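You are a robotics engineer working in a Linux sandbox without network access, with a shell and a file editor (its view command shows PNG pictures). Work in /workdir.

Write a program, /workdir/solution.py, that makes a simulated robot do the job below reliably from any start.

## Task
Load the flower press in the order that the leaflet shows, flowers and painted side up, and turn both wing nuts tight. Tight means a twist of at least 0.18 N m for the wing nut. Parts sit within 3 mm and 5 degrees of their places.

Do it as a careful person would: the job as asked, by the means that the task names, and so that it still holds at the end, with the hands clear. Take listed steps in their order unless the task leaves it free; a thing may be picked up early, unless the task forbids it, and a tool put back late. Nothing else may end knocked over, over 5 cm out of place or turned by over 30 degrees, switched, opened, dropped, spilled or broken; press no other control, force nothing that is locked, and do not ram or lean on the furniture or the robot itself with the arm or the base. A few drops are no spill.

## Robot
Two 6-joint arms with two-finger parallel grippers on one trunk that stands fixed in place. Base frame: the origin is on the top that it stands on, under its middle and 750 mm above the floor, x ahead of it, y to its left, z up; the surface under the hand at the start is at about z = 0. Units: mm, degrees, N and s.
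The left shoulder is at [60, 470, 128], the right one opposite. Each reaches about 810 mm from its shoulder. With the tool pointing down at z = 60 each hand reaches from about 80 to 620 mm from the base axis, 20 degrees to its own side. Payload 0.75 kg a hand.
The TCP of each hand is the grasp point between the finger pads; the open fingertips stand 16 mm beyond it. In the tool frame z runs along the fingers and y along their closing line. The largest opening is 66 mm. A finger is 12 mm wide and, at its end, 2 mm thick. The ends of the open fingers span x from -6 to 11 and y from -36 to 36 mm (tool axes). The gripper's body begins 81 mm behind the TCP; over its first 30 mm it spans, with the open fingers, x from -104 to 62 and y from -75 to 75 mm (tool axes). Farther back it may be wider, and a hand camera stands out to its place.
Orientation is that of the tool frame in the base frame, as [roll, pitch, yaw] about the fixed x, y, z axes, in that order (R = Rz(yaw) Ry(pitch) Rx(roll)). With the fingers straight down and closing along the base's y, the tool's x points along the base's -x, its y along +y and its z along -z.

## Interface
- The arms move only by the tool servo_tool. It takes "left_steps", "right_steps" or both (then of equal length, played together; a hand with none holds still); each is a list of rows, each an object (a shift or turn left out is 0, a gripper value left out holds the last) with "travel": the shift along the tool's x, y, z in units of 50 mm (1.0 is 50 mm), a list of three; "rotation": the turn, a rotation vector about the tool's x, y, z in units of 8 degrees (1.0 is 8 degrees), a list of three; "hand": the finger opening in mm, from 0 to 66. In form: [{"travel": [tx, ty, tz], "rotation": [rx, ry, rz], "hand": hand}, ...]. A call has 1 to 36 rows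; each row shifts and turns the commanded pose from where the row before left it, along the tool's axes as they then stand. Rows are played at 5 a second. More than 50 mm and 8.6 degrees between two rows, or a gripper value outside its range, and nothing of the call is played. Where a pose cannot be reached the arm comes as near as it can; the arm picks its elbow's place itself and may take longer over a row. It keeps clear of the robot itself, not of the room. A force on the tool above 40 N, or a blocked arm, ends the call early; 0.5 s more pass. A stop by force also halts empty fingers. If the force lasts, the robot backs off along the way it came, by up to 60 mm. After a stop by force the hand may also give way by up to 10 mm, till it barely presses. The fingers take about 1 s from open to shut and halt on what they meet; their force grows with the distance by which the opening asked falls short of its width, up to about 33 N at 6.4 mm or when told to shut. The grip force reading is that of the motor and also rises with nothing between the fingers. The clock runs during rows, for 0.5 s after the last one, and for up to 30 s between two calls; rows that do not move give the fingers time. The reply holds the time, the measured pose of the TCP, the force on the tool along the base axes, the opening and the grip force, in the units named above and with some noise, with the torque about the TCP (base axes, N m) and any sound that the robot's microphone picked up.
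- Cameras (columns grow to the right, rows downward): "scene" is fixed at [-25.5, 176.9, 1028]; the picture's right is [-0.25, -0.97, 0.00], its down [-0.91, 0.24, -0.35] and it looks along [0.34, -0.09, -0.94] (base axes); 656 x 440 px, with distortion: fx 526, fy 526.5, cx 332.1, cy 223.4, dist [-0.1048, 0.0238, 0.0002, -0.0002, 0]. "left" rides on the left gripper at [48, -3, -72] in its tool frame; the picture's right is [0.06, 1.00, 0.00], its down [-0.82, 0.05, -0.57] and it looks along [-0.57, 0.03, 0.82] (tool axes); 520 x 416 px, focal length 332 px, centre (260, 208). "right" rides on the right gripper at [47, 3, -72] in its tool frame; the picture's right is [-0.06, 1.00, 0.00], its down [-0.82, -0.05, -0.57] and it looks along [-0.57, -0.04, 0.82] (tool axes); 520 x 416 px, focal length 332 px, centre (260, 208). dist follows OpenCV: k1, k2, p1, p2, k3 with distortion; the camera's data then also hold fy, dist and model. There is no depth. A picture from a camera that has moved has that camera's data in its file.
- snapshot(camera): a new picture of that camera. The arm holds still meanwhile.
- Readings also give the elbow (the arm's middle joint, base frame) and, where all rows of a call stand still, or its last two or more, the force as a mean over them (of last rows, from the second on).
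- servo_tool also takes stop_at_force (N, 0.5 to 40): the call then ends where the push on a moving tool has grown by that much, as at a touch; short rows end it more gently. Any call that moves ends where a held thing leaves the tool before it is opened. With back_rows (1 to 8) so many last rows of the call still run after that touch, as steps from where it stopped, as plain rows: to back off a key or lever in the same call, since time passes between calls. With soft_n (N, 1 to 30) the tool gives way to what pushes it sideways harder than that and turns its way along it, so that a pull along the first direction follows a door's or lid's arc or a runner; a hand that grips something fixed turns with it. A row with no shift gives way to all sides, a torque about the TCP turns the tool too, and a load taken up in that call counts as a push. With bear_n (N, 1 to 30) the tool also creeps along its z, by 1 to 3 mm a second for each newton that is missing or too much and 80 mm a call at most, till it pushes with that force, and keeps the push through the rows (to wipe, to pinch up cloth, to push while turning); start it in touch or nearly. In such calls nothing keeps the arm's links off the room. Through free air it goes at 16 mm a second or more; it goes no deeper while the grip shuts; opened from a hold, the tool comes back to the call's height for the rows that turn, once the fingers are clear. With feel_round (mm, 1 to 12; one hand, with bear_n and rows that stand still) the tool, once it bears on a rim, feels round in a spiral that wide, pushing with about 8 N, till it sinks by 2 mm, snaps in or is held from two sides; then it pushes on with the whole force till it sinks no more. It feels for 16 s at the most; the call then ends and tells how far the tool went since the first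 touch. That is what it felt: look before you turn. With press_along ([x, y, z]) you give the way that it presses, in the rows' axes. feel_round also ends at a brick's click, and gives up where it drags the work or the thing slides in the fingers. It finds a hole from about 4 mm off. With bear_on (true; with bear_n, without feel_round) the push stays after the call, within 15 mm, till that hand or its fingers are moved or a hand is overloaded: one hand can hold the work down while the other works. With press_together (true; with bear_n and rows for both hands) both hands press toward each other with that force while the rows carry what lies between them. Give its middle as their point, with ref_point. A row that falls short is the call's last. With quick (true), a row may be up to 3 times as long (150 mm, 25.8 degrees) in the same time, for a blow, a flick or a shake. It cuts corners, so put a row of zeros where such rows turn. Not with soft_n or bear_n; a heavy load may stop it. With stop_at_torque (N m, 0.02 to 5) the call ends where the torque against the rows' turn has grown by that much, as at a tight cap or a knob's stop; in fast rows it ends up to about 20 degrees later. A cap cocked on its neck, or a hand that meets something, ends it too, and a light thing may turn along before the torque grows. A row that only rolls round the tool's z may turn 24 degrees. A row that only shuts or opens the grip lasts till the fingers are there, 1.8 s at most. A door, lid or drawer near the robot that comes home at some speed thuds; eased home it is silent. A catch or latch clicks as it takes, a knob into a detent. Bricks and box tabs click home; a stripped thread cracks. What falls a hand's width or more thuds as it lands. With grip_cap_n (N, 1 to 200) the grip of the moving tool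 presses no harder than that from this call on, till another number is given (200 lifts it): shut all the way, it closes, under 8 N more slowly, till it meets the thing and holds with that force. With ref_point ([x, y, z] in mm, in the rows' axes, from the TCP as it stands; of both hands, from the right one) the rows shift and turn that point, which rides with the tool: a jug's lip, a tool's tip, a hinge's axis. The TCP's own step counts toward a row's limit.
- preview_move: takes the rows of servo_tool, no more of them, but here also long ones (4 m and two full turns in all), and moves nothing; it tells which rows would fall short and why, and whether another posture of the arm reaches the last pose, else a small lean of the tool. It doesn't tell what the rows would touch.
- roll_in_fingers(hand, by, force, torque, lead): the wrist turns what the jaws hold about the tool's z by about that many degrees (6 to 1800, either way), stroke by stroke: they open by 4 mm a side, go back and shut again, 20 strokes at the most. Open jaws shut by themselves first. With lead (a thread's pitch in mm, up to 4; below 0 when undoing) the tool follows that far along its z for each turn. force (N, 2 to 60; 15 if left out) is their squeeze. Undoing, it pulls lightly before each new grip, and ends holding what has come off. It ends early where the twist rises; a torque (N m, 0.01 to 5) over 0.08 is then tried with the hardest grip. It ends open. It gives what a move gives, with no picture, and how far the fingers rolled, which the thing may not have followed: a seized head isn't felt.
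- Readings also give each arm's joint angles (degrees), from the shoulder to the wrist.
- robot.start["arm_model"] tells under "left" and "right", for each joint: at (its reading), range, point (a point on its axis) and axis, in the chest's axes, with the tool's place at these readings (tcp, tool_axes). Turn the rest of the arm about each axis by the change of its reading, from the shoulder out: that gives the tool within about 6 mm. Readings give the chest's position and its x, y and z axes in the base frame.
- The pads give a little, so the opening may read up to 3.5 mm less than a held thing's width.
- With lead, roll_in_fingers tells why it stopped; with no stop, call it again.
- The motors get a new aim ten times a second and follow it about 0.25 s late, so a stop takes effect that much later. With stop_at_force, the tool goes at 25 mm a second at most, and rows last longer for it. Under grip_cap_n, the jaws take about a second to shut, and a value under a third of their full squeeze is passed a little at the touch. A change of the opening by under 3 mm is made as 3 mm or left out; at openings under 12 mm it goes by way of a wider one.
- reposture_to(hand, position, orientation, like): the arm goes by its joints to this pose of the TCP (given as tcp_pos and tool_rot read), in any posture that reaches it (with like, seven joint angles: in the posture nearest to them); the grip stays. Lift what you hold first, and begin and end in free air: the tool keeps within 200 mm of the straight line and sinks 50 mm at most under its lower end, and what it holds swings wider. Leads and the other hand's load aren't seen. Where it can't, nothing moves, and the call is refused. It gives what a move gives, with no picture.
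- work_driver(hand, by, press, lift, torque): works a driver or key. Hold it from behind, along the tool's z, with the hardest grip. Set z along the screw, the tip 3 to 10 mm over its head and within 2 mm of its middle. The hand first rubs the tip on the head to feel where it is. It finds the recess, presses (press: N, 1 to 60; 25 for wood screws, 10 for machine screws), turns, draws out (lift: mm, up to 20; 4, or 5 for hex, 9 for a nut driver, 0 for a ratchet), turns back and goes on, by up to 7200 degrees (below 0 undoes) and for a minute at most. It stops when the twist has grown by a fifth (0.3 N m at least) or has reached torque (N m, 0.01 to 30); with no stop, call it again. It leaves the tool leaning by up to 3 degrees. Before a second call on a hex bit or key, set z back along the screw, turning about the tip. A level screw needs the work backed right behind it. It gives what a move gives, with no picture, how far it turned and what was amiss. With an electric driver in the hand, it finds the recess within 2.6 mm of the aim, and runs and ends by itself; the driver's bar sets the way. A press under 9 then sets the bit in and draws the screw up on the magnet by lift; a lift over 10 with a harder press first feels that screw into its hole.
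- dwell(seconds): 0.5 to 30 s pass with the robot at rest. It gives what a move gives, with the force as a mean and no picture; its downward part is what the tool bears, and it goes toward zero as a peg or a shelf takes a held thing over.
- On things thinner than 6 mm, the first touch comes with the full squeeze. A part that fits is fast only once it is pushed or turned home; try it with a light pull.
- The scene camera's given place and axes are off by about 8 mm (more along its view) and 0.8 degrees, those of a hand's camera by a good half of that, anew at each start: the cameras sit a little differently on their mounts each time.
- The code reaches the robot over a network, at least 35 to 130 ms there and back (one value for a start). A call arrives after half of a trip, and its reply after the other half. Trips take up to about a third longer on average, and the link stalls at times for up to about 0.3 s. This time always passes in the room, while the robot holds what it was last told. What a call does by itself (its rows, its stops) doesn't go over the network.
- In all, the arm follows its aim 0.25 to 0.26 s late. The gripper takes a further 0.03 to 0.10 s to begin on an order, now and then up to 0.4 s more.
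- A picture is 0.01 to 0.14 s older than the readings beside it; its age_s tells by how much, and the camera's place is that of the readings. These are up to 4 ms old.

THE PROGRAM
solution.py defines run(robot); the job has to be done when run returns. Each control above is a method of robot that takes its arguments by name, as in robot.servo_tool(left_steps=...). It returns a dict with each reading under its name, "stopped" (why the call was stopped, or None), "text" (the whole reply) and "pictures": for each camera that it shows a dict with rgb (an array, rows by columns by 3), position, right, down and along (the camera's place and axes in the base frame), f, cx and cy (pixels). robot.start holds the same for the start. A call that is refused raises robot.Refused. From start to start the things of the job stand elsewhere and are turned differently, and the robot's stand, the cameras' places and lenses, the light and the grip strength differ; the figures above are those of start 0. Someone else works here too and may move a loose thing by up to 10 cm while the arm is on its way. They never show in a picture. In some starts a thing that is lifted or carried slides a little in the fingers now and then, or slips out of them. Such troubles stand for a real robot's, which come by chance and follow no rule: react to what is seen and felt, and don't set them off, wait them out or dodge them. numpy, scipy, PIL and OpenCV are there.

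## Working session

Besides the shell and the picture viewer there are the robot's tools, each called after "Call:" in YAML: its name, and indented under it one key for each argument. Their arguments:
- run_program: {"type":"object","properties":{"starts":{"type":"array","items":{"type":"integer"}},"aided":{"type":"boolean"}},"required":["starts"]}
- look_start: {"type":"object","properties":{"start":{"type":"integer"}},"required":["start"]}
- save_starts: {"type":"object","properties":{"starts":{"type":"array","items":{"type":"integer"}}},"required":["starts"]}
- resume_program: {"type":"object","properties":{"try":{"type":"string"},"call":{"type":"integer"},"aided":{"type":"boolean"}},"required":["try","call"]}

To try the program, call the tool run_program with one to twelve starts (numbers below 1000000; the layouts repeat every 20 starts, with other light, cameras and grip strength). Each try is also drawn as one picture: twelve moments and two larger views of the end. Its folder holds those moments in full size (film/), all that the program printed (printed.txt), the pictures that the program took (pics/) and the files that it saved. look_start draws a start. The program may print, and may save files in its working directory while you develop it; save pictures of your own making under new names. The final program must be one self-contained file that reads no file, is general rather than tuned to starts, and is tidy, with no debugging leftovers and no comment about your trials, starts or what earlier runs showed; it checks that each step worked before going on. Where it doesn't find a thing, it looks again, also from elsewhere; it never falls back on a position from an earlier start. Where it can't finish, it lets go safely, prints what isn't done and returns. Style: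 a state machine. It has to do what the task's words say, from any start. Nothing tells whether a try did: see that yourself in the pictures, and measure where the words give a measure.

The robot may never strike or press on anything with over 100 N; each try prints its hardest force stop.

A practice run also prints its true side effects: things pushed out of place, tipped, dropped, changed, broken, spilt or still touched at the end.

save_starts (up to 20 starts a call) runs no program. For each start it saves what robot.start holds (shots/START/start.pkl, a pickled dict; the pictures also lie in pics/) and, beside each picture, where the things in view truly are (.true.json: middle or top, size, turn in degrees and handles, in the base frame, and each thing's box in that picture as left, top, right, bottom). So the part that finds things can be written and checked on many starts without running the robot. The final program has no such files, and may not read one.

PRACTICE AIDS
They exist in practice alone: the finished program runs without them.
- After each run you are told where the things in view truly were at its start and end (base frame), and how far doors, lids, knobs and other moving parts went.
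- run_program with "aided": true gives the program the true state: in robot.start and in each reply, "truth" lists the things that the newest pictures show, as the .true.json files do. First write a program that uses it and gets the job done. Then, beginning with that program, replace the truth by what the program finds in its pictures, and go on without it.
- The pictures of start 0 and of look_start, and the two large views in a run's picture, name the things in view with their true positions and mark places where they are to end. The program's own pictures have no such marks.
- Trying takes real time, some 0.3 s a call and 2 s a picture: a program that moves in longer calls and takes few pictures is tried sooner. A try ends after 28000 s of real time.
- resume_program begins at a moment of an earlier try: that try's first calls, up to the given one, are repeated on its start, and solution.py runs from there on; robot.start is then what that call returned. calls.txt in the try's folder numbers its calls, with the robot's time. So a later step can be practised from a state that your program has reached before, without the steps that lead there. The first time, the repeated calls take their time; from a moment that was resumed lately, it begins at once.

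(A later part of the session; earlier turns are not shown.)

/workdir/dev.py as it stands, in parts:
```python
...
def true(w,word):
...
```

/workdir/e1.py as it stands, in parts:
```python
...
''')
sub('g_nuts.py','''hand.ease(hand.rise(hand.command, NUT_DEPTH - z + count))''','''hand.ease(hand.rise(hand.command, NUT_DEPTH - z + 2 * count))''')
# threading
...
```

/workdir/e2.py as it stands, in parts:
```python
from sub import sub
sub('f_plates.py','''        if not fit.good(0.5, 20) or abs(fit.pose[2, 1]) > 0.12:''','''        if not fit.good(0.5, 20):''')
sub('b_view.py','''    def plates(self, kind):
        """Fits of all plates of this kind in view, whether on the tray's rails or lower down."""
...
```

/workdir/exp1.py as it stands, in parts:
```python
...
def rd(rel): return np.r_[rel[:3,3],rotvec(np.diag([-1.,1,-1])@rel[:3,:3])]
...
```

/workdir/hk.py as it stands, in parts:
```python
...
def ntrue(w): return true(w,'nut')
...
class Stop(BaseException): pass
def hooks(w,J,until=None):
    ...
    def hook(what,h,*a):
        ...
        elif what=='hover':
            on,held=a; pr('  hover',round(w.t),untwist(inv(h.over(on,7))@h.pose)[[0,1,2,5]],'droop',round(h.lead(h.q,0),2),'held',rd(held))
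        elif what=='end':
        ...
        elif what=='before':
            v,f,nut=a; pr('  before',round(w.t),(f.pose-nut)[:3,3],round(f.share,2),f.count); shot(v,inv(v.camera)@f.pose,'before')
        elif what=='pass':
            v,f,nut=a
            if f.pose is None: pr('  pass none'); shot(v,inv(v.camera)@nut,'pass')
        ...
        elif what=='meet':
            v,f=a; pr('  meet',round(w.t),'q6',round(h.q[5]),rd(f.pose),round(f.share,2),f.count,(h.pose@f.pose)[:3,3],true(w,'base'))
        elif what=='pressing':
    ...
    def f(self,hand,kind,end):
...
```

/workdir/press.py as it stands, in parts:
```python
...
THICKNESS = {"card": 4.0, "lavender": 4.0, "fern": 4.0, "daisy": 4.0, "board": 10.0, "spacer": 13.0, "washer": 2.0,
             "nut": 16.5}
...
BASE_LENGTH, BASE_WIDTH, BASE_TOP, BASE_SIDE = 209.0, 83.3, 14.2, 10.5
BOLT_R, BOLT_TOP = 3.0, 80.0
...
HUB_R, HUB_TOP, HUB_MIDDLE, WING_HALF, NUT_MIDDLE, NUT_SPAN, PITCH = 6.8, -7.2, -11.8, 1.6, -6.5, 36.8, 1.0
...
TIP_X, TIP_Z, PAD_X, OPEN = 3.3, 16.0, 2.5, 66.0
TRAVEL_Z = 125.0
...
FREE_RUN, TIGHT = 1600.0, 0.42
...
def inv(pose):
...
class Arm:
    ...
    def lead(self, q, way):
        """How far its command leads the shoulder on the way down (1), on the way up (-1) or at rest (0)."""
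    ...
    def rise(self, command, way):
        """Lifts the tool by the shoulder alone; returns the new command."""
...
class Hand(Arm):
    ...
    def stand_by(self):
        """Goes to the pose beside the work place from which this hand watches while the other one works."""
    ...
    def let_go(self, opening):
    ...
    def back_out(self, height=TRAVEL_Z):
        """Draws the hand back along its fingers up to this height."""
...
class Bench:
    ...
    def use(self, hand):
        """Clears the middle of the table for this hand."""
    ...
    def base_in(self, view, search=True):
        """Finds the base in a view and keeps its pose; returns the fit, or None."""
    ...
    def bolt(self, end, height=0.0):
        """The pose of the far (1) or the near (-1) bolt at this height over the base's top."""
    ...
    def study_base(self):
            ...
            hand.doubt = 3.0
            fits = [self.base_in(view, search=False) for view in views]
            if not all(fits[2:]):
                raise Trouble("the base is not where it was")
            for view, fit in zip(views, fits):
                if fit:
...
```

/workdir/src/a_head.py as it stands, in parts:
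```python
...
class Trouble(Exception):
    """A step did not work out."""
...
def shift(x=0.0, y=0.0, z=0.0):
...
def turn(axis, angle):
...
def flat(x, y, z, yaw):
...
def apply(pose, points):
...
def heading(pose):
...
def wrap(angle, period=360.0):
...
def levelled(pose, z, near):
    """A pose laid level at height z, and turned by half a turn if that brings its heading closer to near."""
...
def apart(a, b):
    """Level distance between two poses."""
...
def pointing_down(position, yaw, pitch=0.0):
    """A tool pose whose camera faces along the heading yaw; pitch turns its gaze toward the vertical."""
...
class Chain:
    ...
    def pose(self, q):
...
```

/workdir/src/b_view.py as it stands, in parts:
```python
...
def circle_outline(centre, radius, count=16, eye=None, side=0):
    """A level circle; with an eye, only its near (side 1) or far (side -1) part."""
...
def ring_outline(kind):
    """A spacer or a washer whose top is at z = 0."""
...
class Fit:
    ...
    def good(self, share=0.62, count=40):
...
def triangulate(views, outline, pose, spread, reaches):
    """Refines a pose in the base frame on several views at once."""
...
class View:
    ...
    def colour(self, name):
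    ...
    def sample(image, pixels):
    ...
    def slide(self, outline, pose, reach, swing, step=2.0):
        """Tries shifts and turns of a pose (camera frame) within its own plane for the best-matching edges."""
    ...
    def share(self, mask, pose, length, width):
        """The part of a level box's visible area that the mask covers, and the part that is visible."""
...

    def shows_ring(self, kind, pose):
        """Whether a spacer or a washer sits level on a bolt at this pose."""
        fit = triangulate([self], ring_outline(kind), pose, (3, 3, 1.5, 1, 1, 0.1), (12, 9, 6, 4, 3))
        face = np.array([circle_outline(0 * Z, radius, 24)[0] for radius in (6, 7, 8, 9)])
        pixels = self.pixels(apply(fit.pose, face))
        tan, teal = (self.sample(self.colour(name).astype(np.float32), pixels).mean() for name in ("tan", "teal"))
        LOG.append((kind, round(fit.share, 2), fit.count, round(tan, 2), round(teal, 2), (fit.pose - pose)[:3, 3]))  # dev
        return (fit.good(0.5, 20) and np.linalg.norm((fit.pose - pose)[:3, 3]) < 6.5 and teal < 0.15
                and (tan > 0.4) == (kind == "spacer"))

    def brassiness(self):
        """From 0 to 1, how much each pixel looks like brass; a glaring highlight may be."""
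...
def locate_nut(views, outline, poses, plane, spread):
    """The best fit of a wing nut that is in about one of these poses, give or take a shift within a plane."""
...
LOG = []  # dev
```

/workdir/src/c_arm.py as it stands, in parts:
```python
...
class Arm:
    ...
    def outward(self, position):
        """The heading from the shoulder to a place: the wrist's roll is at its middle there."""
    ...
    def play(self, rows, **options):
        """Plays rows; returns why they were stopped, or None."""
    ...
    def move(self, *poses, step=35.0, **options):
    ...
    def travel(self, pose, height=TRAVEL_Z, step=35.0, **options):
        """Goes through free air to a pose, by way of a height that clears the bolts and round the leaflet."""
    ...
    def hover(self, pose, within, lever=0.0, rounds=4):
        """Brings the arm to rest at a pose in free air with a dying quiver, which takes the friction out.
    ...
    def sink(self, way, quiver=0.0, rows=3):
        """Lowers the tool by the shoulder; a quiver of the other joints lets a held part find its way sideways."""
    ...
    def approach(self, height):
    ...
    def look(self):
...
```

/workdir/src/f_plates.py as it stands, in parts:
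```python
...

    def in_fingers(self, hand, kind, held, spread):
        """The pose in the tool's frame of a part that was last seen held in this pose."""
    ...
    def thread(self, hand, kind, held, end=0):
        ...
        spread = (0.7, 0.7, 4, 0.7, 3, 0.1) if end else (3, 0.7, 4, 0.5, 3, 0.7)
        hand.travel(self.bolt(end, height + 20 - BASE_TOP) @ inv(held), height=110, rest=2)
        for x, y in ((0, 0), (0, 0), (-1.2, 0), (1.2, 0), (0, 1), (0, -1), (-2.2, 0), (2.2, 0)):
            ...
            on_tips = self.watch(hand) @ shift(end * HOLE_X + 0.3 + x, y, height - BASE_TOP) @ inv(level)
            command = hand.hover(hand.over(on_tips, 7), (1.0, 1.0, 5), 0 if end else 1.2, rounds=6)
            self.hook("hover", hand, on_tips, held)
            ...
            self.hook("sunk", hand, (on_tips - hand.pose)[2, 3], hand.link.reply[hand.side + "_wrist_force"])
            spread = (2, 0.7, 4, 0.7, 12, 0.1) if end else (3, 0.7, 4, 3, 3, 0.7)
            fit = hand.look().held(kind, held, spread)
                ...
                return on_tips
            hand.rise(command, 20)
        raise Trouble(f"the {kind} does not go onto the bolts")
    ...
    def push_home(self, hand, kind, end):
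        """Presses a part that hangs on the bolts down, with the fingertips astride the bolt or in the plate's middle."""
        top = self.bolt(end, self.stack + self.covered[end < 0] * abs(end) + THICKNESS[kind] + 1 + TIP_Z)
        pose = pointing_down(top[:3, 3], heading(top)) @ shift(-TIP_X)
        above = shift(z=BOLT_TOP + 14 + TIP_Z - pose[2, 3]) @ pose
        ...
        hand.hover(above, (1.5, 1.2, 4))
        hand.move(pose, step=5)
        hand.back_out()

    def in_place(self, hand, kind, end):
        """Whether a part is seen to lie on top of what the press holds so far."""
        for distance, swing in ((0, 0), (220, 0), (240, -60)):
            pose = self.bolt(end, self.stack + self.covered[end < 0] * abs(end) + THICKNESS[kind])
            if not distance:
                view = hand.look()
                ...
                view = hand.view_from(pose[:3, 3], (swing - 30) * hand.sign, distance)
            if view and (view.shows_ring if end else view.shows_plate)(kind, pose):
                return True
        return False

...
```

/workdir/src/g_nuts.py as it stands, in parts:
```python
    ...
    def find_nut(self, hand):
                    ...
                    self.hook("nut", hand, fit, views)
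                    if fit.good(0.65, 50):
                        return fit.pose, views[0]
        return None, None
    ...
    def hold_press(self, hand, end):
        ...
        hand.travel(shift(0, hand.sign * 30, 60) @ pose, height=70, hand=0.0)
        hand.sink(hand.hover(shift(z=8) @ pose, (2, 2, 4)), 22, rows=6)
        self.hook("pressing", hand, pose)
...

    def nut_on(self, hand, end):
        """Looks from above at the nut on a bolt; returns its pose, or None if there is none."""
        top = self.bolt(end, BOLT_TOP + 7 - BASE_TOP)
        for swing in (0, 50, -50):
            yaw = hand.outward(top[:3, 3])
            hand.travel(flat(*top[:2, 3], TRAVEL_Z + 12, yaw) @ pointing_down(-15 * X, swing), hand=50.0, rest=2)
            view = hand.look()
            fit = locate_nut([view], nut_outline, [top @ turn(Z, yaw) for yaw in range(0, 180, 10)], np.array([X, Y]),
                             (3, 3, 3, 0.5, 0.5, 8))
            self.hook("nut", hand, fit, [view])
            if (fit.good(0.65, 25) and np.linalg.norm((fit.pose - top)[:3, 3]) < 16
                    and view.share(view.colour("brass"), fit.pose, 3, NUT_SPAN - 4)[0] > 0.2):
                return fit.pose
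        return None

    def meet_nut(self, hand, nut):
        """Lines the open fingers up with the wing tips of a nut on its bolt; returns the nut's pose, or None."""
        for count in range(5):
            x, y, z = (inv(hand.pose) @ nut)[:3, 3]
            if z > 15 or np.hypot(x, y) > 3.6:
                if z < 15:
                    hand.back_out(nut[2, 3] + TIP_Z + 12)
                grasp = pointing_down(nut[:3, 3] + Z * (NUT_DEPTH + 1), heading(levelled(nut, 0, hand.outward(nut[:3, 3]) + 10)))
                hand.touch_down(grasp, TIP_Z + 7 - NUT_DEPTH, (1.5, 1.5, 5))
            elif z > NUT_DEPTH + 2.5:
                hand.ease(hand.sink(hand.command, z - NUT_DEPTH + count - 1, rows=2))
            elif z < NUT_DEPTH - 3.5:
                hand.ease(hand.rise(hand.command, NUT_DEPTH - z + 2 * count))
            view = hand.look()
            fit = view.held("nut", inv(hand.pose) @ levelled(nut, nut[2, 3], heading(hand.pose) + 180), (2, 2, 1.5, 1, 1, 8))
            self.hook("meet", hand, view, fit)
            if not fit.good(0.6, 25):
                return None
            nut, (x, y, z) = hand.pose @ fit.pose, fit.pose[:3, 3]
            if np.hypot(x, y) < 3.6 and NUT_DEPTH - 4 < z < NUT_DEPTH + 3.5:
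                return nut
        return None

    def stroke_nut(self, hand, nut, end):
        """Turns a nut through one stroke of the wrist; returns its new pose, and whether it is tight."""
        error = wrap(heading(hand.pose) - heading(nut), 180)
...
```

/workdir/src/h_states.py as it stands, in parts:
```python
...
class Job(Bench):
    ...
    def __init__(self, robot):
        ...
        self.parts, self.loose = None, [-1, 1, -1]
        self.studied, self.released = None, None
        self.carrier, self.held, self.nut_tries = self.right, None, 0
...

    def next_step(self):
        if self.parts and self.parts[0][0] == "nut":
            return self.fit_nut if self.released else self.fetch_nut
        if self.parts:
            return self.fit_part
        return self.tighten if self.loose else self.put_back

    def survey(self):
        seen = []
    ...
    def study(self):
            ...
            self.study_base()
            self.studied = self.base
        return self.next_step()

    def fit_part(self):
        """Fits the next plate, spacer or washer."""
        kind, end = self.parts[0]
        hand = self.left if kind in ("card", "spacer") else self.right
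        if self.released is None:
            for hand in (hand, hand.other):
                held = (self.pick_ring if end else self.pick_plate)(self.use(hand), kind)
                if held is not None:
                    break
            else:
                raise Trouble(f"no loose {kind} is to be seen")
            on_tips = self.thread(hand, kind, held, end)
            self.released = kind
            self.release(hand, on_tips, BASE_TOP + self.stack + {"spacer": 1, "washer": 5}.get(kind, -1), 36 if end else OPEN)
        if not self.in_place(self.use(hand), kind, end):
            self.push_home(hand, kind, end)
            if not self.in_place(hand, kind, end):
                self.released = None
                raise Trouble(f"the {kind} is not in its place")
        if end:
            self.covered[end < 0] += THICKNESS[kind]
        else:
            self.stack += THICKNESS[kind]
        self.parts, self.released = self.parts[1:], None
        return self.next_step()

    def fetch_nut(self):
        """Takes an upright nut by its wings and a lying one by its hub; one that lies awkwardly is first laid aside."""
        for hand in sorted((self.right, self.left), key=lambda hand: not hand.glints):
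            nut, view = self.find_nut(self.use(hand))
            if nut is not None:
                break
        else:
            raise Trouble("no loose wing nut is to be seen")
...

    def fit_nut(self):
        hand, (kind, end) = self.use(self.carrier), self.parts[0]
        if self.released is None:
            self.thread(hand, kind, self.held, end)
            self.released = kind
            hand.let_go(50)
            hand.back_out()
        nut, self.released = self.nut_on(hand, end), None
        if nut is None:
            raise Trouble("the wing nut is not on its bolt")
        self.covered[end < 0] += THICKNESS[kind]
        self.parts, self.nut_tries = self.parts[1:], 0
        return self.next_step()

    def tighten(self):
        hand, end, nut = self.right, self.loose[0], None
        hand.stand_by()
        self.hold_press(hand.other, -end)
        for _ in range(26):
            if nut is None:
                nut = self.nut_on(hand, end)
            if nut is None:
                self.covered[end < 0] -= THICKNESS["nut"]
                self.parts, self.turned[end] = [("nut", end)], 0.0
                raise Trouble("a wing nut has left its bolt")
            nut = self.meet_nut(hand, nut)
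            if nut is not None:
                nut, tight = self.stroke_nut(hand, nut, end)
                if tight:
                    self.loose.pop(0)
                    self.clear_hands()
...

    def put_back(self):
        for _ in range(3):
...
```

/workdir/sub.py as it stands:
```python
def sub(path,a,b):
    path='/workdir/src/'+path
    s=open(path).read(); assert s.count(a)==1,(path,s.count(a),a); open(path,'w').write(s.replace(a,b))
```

```bash
cd /workdir; python3 - <<'E'
from sub import sub
def cut(path,a,b,new=''):
    path='/workdir/src/'+path; s=open(path).read(); i=s.index(a); j=s.index(b,i) if b else len(s); open(path,'w').write(s[:i]+new+s[j:])
cut('f_plates.py',"            command = hand.hover(hand.over(on_tips, 7)","            spread = (2, 0.7",'''            hand.hover(hand.over(on_tips, 11), (1.0, 1.0, 5), 0 if end else 1.2, rounds=6)
            self.hook("hover", hand, on_tips, held)
            width = hand.opening
            hand.approach(on_tips[2, 3] + 4)
            self.hook("near", hand, (on_tips - hand.pose)[2, 3])
            for push in (5, 6, 7) if kind == "washer" else (5, 7, 9):
                left = (hand.pose - on_tips)[2, 3]
                if left > (-5 if end else -8):
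                    hand.sink(max(0, left) + push, quiver=1.3, rows=8)
                    self.hook("sunk", hand, (on_tips - hand.pose)[2, 3], hand.link.reply[hand.side + "_wrist_force"])
''')
sub('f_plates.py',"hand.rise(command, 20)","hand.sink(min(0, (hand.pose - on_tips)[2, 3]) - 16)")
sub('f_plates.py',"height + 20 - BASE_TOP","height + 22 - BASE_TOP")
sub('f_plates.py',"        hand.move(pose, step=5)\n","        hand.move(pose, step=5)\n        hand.sink(5)\n")
sub('f_plates.py','''            if view and (view.shows_ring if end else view.shows_plate)(kind, pose):
                return True
''','''            self.base_in(view, search=False)
            if view and (view.shows_ring if end else view.shows_plate)(kind, self.place(kind, end)):
                return True
''')
sub('f_plates.py',"            pose = self.bolt(end, self.stack + self.covered[end < 0] * abs(end) + THICKNESS[kind])\n            if not distance:","            pose = self.place(kind, end)\n            if not distance:")
sub('f_plates.py',"        top = self.bolt(end, self.stack + self.covered[end < 0] * abs(end) + THICKNESS[kind] + 1 + TIP_Z)\n        pose = pointing_down(top[:3, 3], heading(top)) @ shift(-TIP_X)",
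"        top = self.place(kind, end)\n        pose = pointing_down(top[:3, 3] + Z * (1 + TIP_Z), heading(top)) @ shift(-TIP_X)")
sub('f_plates.py',"    def in_fingers(",'''    def place(self, kind, end):
        """The pose that a part is to have on top of what the press holds so far."""
        return self.bolt(end, self.stack + self.covered[end < 0] * abs(end) + THICKNESS[kind])

    def in_fingers(''')
sub('f_plates.py','"""Whether a part is seen to lie on top of what the press holds so far."""','"""Whether a plate or a ring is seen to lie in its place."""')
cut('b_view.py',"    def shows_ring(","    def brassiness",'''    def shows_ring(self, kind, pose):
        """Whether a spacer or a washer sits level on a bolt at this pose."""
        outline = ring_outline(kind)
        start = self.camera @ self.slide(outline, inv(self.camera) @ pose, 7.5, 0, 1.5)
        fit = triangulate([self], outline, start, (2, 2, 1.5, 1, 1, 0.1), (7, 5, 4, 3))
        pixels = self.pixels(apply(fit.pose, [circle_outline(0 * Z, radius, 24)[0] for radius in (6, 7, 8, 9)]))
        red, blue = (np.median(self.sample(image, pixels)) for image in (self.red, self.blue))
        LOG.append((kind, round(fit.share, 2), fit.count, round(red, 2), round(blue, 2), (fit.pose - pose)[:3, 3]))  # dev
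        return fit.good(0.55, 25) and apart(fit.pose, pose) < 8.5 and red > -0.2 and (blue < -0.1) == (kind == "spacer")

''')
sub('g_nuts.py',"        hand.sink(hand.hover(shift(z=8) @ pose, (2, 2, 4)), 22, rows=6)","        hand.hover(shift(z=9) @ pose, (2, 2, 4))\n        hand.sink(23, rows=6)")
sub('g_nuts.py',"                    if fit.good(0.65, 50):\n","                    if fit.good(0.65, 50) and fit.pose[2, 3] < BOLT_TOP - 3:\n")
cut('g_nuts.py',"    def nut_on(",None,'''    def nut_on(self, hand, end):
        """Looks from above at the nut on a bolt; returns its pose, or None if there is none."""
        for swing in (0, 50, -50):
            spot = self.bolt(end)[:3, 3]
            hand.travel(flat(*spot[:2], TRAVEL_Z + 12, hand.outward(spot)) @ pointing_down(-15 * X, swing), hand=OPEN, rest=2)
            view = hand.look()
            self.base_in(view, search=False)
            top = self.bolt(end, BOLT_TOP + 7 - BASE_TOP)
            fit = locate_nut([view], nut_outline, [top @ turn(Z, yaw) for yaw in range(0, 180, 10)], np.array([X, Y]),
                             (3, 3, 3, 0.5, 0.5, 8))
            self.hook("nut", hand, fit, [view])
            if (fit.good(0.72, 25) and np.linalg.norm((fit.pose - top)[:3, 3]) < 16
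                    and view.share(view.colour("brass"), fit.pose, 3, NUT_SPAN - 4)[0] > 0.2):
                return fit.pose
        return None

    def seat(self, end):
        """The height of a nut's wing tips once it is tight."""
        return BASE_TOP + self.stack + self.covered[end < 0] + 0.5

    def nut_between(self, hand, nut):
        """Measures a nut on its bolt that was last known in this pose between the open fingers; None if it is not there."""
        view = hand.look()
        starts = [levelled(nut, nut[2, 3], heading(nut)) @ turn(Z, yaw) for yaw in range(-32, 33, 8)]
        fit = locate_nut([view], nut_outline, starts, 0.4 * np.array([X, Y]), (2, 2, 1.5, 0.5, 0.5, 8))
        self.hook("meet", hand, view, fit, nut)
        return fit.pose if fit.good(0.7, 25) else None

    def meet_nut(self, hand, nut, end):
        """Sees to it that the open fingers stand on either side of a nut on its bolt; returns the nut's pose, or None."""
        for _ in range(3):
            x, y, z = (inv(hand.pose) @ nut)[:3, 3]
            if np.hypot(x, y) > 3.6 or not -4 < z < 11.5:
                if z < 15:
                    hand.back_out(nut[2, 3] + TIP_Z + 12)
                across = heading(levelled(nut @ turn(Z, 90), 0, hand.outward(nut[:3, 3]) + 10))
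                goal = pointing_down((*nut[:2, 3], min(self.seat(end) + 7, nut[2, 3] + 4)), across)
                hand.touch_down(goal, nut[2, 3] + TIP_Z + 10 - goal[2, 3], (1.5, 1.5, 5))
                nut = self.nut_between(hand, nut)
            if nut is None or (np.hypot(*(inv(hand.pose) @ nut)[:2, 3]) <= 3.6 and -4 < (hand.pose - nut)[2, 3] < 11.5):
                return nut
        return None

    def stroke_nut(self, hand, nut, end):
        """Turns a nut through one stroke of the wrist; returns its new pose if that is seen, and whether it is tight."""
        lining_up = wrap(hand.q[5] + heading(hand.pose) - heading(nut) + 90 + FORK_PLAY - 20 - 20, 180) + 20 - hand.q[5]
        sweep, turned, twists = 150 - hand.q[5] - lining_up, 0.0, [0.0]
        rows = hand.roll(lining_up) + [{"hand": FORK}]
        if self.turned[end] + sweep - 20 < FREE_RUN:
            turned = sweep
            stopped = hand.play(rows + hand.roll(sweep), stop_at_torque=0.3, grip_cap_n=200)
        else:
            stopped = hand.play(rows, grip_cap_n=200)
            while not stopped and twists[-1] < TIGHT and turned < sweep - 5 + 15 * (twists[-1] > 0.15):
                step = np.clip((TIGHT + 0.04 - twists[-1]) / 0.014, 7, 23)
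                stopped, turned = hand.play(hand.roll(step, 24)), turned + step
                twists.append(self.link.reply[hand.side + "_wrist_torque"][2])
        self.hook("stroke", hand, self.turned[end], turned, twists, stopped, hand.opening)
        self.turned[end] = max(self.turned[end] + turned - 20, FREE_RUN * bool(stopped))
        if stopped:
            raise Trouble("the wrist was stopped while turning a nut")
        tight = twists[-1] >= TIGHT
        nut = flat(*nut[:2, 3], nut[2, 3] - turned / 360 * PITCH, heading(hand.pose) + 90 + FORK_PLAY)
        hand.play([{"hand": 48.0}] + hand.roll(-FORK_PLAY if tight else -200))
        nut = self.nut_between(hand, nut)
        return nut, tight and nut is not None and abs(nut[2, 3] - self.seat(end)) < 3
''')
cut('h_states.py',"    def next_step(","    def survey(",'''    def next_step(self):
        if self.parts:
            return self.fetch_nut if self.parts[0][0] == "nut" else self.fit_part
        return self.tighten if self.loose else self.put_back

''')
sub('h_states.py',"            self.studied = self.base\n        return self.next_step()","            self.studied = self.base\n        return self.check_part if self.parts and (self.stack or self.released) else self.next_step()")
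cut('h_states.py',"    def fit_part(","    def fetch_nut(",'''    def fit_part(self):
        """Fits the next plate, spacer or washer."""
        kind, end = self.parts[0]
        for hand in (self.left, self.right) if kind in ("card", "spacer") else (self.right, self.left):
            held = (self.pick_ring if end else self.pick_plate)(self.use(hand), kind)
            if held is not None:
                break
        else:
            raise Trouble(f"no loose {kind} is to be seen")
        on_tips = self.thread(hand, kind, held, end)
        self.carrier, self.released = hand, True
        self.release(hand, on_tips, BASE_TOP + self.stack + {"spacer": 1, "washer": 5}.get(kind, -1), 36 if end else OPEN)
        return self.check_part

    def check_part(self):
        """Counts the next part as fitted if it is seen in its place."""
        hand, (kind, end) = self.use(self.carrier), self.parts[0]
        there = self.nut_on(hand, end) is not None if kind == "nut" else self.in_place(hand, kind, end)
        released, self.released = self.released, False
        if released and not there and kind != "nut":
            self.push_home(hand, kind, end)
            there = self.in_place(hand, kind, end)
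        if released and not there:
            raise Trouble(f"the {kind} is not in its place")
        if there:
            if end:
                self.covered[end < 0] += THICKNESS[kind]
            else:
                self.stack += THICKNESS[kind]
            self.parts, self.nut_tries = self.parts[1:], 0
        return self.next_step()

''')
cut('h_states.py',"    def fit_nut(","    def put_back(",'''    def fit_nut(self):
        hand = self.use(self.carrier)
        self.thread(hand, "nut", self.held, self.parts[0][1])
        self.released = True
        hand.let_go(50)
        hand.back_out()
        return self.check_part

    def tighten(self):
        hand, end, nut = self.right, self.loose[0], None
        hand.stand_by()
        self.hold_press(hand.other, -end)
        for _ in range(22):
            if nut is None:
                hand.back_out()
                nut = self.nut_on(hand, end)
            if nut is None:
                self.covered[end < 0] -= THICKNESS["nut"]
                self.parts = [("nut", end)]
                raise Trouble("a wing nut is not seen on its bolt")
            nut = self.meet_nut(hand, nut, end)
            if nut is not None:
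                nut, tight = self.stroke_nut(hand, nut, end)
                if tight:
                    self.loose.pop(0)
                    self.clear_hands()
                    return self.check_base
        raise Trouble("a wing nut does not get tight")

''')
sub('h_states.py',"self.studied, self.released = None, None","self.studied, self.released = None, False")
sub('h_states.py','''        self.released = True
        hand.let_go(50)''','''        self.released, self.turned[self.parts[0][1]] = True, 0.0
        hand.let_go(50)''')
s=open('hk.py').read()
s=s.replace("h.over(on,7))@h.pose)[[0,1,2,5]],'droop',round(h.lead(h.q,0),2),","h.over(on,11))@h.pose)[[0,1,2,5]],")
s=s.replace("""            v,f=a; pr('  meet',round(w.t),'q6',round(h.q[5]),rd(f.pose),round(f.share,2),f.count,(h.pose@f.pose)[:3,3],true(w,'base'))""",
"""            v,f,nut=a
            if f.pose is None: pr('  meet none'); return
            pr('  meet',round(w.t),'q6',round(h.q[5]),(inv(h.pose)@f.pose)[:3,3],'dyaw',round(wrap(heading(f.pose)-heading(nut),180),1),round(f.share,2),f.count,f.pose[:3,3],true(w,'base'),ntrue(w))""")
open('hk.py','w').write(s)
E
./build.sh; python3 -c "import press"; sed -n '/def stroke_nut/,$p' src/g_nuts.py | head -8
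```

```text
    def stroke_nut(self, hand, nut, end):
        """Turns a nut through one stroke of the wrist; returns its new pose if that is seen, and whether it is tight."""
        lining_up = wrap(hand.q[5] + heading(hand.pose) - heading(nut) + 90 + FORK_PLAY - 20 - 20, 180) + 20 - hand.q[5]
        sweep, turned, twists = 150 - hand.q[5] - lining_up, 0.0, [0.0]
        rows = hand.roll(lining_up) + [{"hand": FORK}]
        if self.turned[end] + sweep - 20 < FREE_RUN:
            turned = sweep
            stopped = hand.play(rows + hand.roll(sweep), stop_at_torque=0.3, grip_cap_n=200)
```

```bash
cd /workdir && ls && cat build.sh && cat solution.py && cat hk.py && cat dev.py && wc -l src/*.py
```

```text
__pycache__
build.sh
cal0.pkl
cal1.py
cal2.py
cal3.pkl
cal3.py
cal6.pkl
calb0.pkl
calb3.pkl
calb6.pkl
col.py
dev.py
e1.py
e2.py
ex2.py
exp1.py
fing.py
fing2.py
hk.py
lib.py
mont.py
moves.pkl
nx.py
off.py
old
pics
pm.py
press.py
ringviews.pkl
runs
sag.pkl
shots
small0.pkl
small1.pkl
small10.pkl
small11.pkl
small12.pkl
small15.pkl
small16.pkl
small9.pkl
solution.py
src
start0
sub.py
t1.py
t10.py
t11.py
t12.py
t13.py
t14.py
t15.py
t16.py
t17.py
t18.py
t19.py
t2.py
t20.py
t21.py
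t22.py
t23.py
t24.py
t3.py
t30.py
t31.py
t32.py
t33.py
t34.py
t35.py
t4.py
t40.py
t41.py
t42.py
t43.py
t44.py
t45.py
t46.py
t47.py
t48.py
t49.py
t5.py
t50.py
t51.py
t52.py
t53.py
t6.py
t7.py
t8.py
t9.py
v
vis0.py
#!/bin/bash
cd /workdir; cat src/*.py > press.py
import sys; sys.path.insert(0,'/workdir')
from hk import *
def run(robot):
    go(robot)
from exp1 import *
import traceback
def guarded(f):
    def run(robot):
        try: f(robot)
        except Exception: pr(traceback.format_exc())
    return run
def ntrue(w): return true(w,'nut')
def nxy(p): return np.r_[p[:3,3],np.degrees(np.arctan2(p[1,1],p[0,1])),tilt(p),np.degrees(np.arcsin(p[2,1]))]
class Stop(BaseException): pass
def hooks(w,J,until=None):
    n=[0]; t0=time.time()
    def shot(v,pose,name):
        n[0]+=1; u=np.clip(v.project(pose[:3,3]).astype(int)*2,130,[910,700])
        cv2.imwrite(f'n{n[0]:02d}_{name}.png',draw(v,[(nut_outline,pose)],2)[u[1]-130:u[1]+130,u[0]-130:u[0]+130])
    def hook(what,h,*a):
        while P.LOG: pr('  ringcheck',*P.LOG.pop(0))
        if what=='state':
            pr('STATE',a[0],(J.parts or [None])[0],'t',round(w.t),'call',w.n,'real',round(time.time()-t0),None if J.base is None else xyh(J.base)[[0,1,3]],true(w,'base')[:1])
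            if a[0] not in('survey',):
                with open(f'ck_{w.n}.pkl','wb') as f: Pk(f).dump((w.n,J))
            if until and until(a[0],J): raise Stop
        elif what=='trouble': pr('TROUBLE',round(w.t),'call',w.n,*a,J.link.reply.get('stopped'))
        elif what=='hover':
            on,held=a; pr('  hover',round(w.t),untwist(inv(h.over(on,11))@h.pose)[[0,1,2,5]],'held',rd(held))
        elif what=='end':
            on,ends,fit=a; pr('  end',ends,round(fit.share,2),fit.count,rd(fit.pose))
        elif what=='laid':
            v,kind,f,p=a; pr('  laid',kind,(f.pose-p)[:3,3],round(f.share,2),f.count,v.plate_kind(f.pose))
        elif what=='plate':
            f,p,v,kind=a
            if f.pose is not None: pr('  plate',xyh(f.pose),(f.pose-p)[:3,3],round(f.share,2),f.count,v.plate_kind(f.pose))
        elif what=='close':
            f,p=a; pr('  close',(f.pose-p)[:3,3],round(f.share,2),f.count)
        elif what=='ring':
            f,vs,kind=a; pr('  ring',xyh(f.pose),round(f.share,2),f.count,[t[0] for t in true(w,kind)])
        elif what=='gripped': pr('  gripped',a[0],a[1][:3,3],a[2])
        elif what=='nut':
            f,vs=a[:2]
            if f.pose is None: pr('  nut none'); return
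            pr('  nut',round(w.t),nxy(f.pose),round(f.share,2),f.count,*a[2:],ntrue(w)); shot(vs[0],inv(vs[0].camera)@f.pose,'nut')
        elif what=='before':
            v,f,nut=a; pr('  before',round(w.t),(f.pose-nut)[:3,3],round(f.share,2),f.count); shot(v,inv(v.camera)@f.pose,'before')
        elif what=='pass':
            v,f,nut=a
            if f.pose is None: pr('  pass none'); shot(v,inv(v.camera)@nut,'pass')
            else: pr('  pass',round(w.t),untwist(inv(nut)@f.pose),'in tool',rd(inv(h.pose)@f.pose),round(f.share,2),f.count,h.other.opening); shot(v,inv(v.camera)@f.pose,'pass')
        elif what=='held':
            v,f=a; pr('  held',round(w.t),rd(f.pose),round(f.share,2),f.count,ntrue(w)); shot(v,inv(h.mount)@f.pose,'held')
        elif what=='meet':
            v,f,nut=a
            if f.pose is None: pr('  meet none'); return
            pr('  meet',round(w.t),'q6',round(h.q[5]),(inv(h.pose)@f.pose)[:3,3],'dyaw',round(wrap(heading(f.pose)-heading(nut),180),1),round(f.share,2),f.count,f.pose[:3,3],true(w,'base'),ntrue(w))
        elif what=='pressing':
            pr('  pressing',round(w.t),(h.pose-a[0])[:3,3],J.link.reply[h.side+'_wrist_force'])
        else: pr(' ',what,round(w.t),*a)
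    Bench.hook=staticmethod(hook)
def go(robot,until=None,ck=None,state="survey",over=False):
    w=Wrap(robot); J=load(w,ck) if ck else Job(w)
    if ck:
        J.link.robot=w
        if 'left_tcp_pos' in robot.start: J.link.reply=robot.start
    hooks(w,J,until)
    if over: override(w)
    try: J.run(getattr(J,state)); pr('END',round(w.t),J.undone())
    except Stop: pr('stopped early')
    except Exception: pr(traceback.format_exc())
def override(w):
    """in_place is logged but the truth decides"""
    real=Bench.in_place
    def f(self,hand,kind,end):
        said=real(self,hand,kind,end)
        while P.LOG: pr('  check',*P.LOG.pop(0))
        pose=self.bolt(end,self.stack+self.covered[end<0]*abs(end)+THICKNESS[kind]/2)
        d=min([np.linalg.norm(np.array(t[0])-pose[:3,3]) for t in true(w,kind)]+[99])
        pr('  IN_PLACE',kind,end,said,round(d,1),[t for t in true(w,kind) if np.linalg.norm(np.array(t[0])-pose[:3,3])<60])
        return said or d<7
    Bench.in_place=f
def nuts_only(robot,ck=None):
    """skips plates and rings; stops before tightening"""
    w=Wrap(robot); J=load(w,ck) if ck else Job(w)
    if ck:
        J.link.robot=w
        if 'left_tcp_pos' in robot.start: J.link.reply=robot.start
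        for h in J.hands: h.glints=[]
        J.__dict__.pop('glints',None)
        J.carrier,J.held,J.nut_tries=J.right,None,0
    real=Job.next_step
    def nxt(self):
        if len(self.parts)>2: self.parts=self.parts[-2:]; self.covered=[15.,15.]
        return real(self)
    Job.next_step=nxt
    hooks(w,J,lambda s,J:s=='tighten')
    try: J.run(J.next_step() if ck else J.survey); pr('END',round(w.t),J.undone())
    except Stop: pr('stopped early')
    except Exception: pr(traceback.format_exc())
"""dev harness: logging, checkpoints, truth"""
import sys, os, pickle, time, copy
sys.path.insert(0,'/workdir')
import numpy as np, cv2
import press as P
from press import *
np.set_printoptions(precision=2,suppress=True,linewidth=170)
OUT=None
def pr(*a):
    global OUT
    if OUT is None: OUT=open('out.txt','w')
    print(*a,file=OUT,flush=True)
REC=None
def strip(r):
    r=dict(r)
    if 'pictures' in r: r['pictures']={c:{a:b for a,b in p.items() if a!='rgb'} for c,p in r['pictures'].items()}
    return r
def rec(x):
    global REC
    if REC is None: REC=open('rec.pkl','wb')
    pickle.dump(x,REC); REC.flush()
class Wrap:
    """counts calls, keeps newest truth"""
    def __init__(s,robot,n=0):
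        s._r=robot; s.start=robot.start; s.Refused=robot.Refused; s.n=n; s.truth=robot.start.get('truth'); s.t=0
        pickle.dump(robot.start,open('start.pkl','wb'))
    def __getattr__(s,name):
        f=getattr(s._r,name)
        def g(**k):
            s.n+=1
            try: r=f(**k)
            except s.Refused as e:
                rec((name,k,'refused '+str(e))); raise
            rec((name,k,strip(r)))
            if r.get('truth'): s.truth=r['truth']
            if 'time_s' in r: s.t=r['time_s']
            return r
        return g
def true(w,word):
    return [(t['centre'],t['yaw'],t['tilt']) for t in (w.truth or []) if word in t['name']]
class Pk(pickle.Pickler):
    def persistent_id(s,o): return 'robot' if isinstance(o,Wrap) else None
def save(w,obj,name):
    with open(f'ck_{name}.pkl','wb') as f:
        p=Pk(f);p.dump((w.n,obj))
    pr('checkpoint',name,'call',w.n,'t',w.t)
def load(w,path):
    class U(pickle.Unpickler):
        def persistent_load(s,i): return w
    n,obj=U(open(path,'rb')).load()
    if w is not None: w.n=n
    return obj
def draw(v,items,scale=1):
    im=np.clip(v.rgb[...,::-1]*255,0,255).astype(np.uint8)
    im=cv2.resize(im,None,fx=scale,fy=scale,interpolation=cv2.INTER_CUBIC)
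    for outline,pose in items:
        _,px,_=v.trace(outline,pose)
        for u in (px+.5)*scale-.5: cv2.circle(im,(int(round(u[0])),int(round(u[1]))),0 if scale==1 else 1,(0,0,255),-1)
    return im
def xyh(p): return np.r_[p[:3,3],heading(p),tilt(p)]
   224 src/a_head.py
   589 src/b_view.py
   320 src/c_arm.py
   108 src/d_hand.py
   160 src/e_job.py
   163 src/f_plates.py
   221 src/g_nuts.py
   196 src/h_states.py
  1981 total
```

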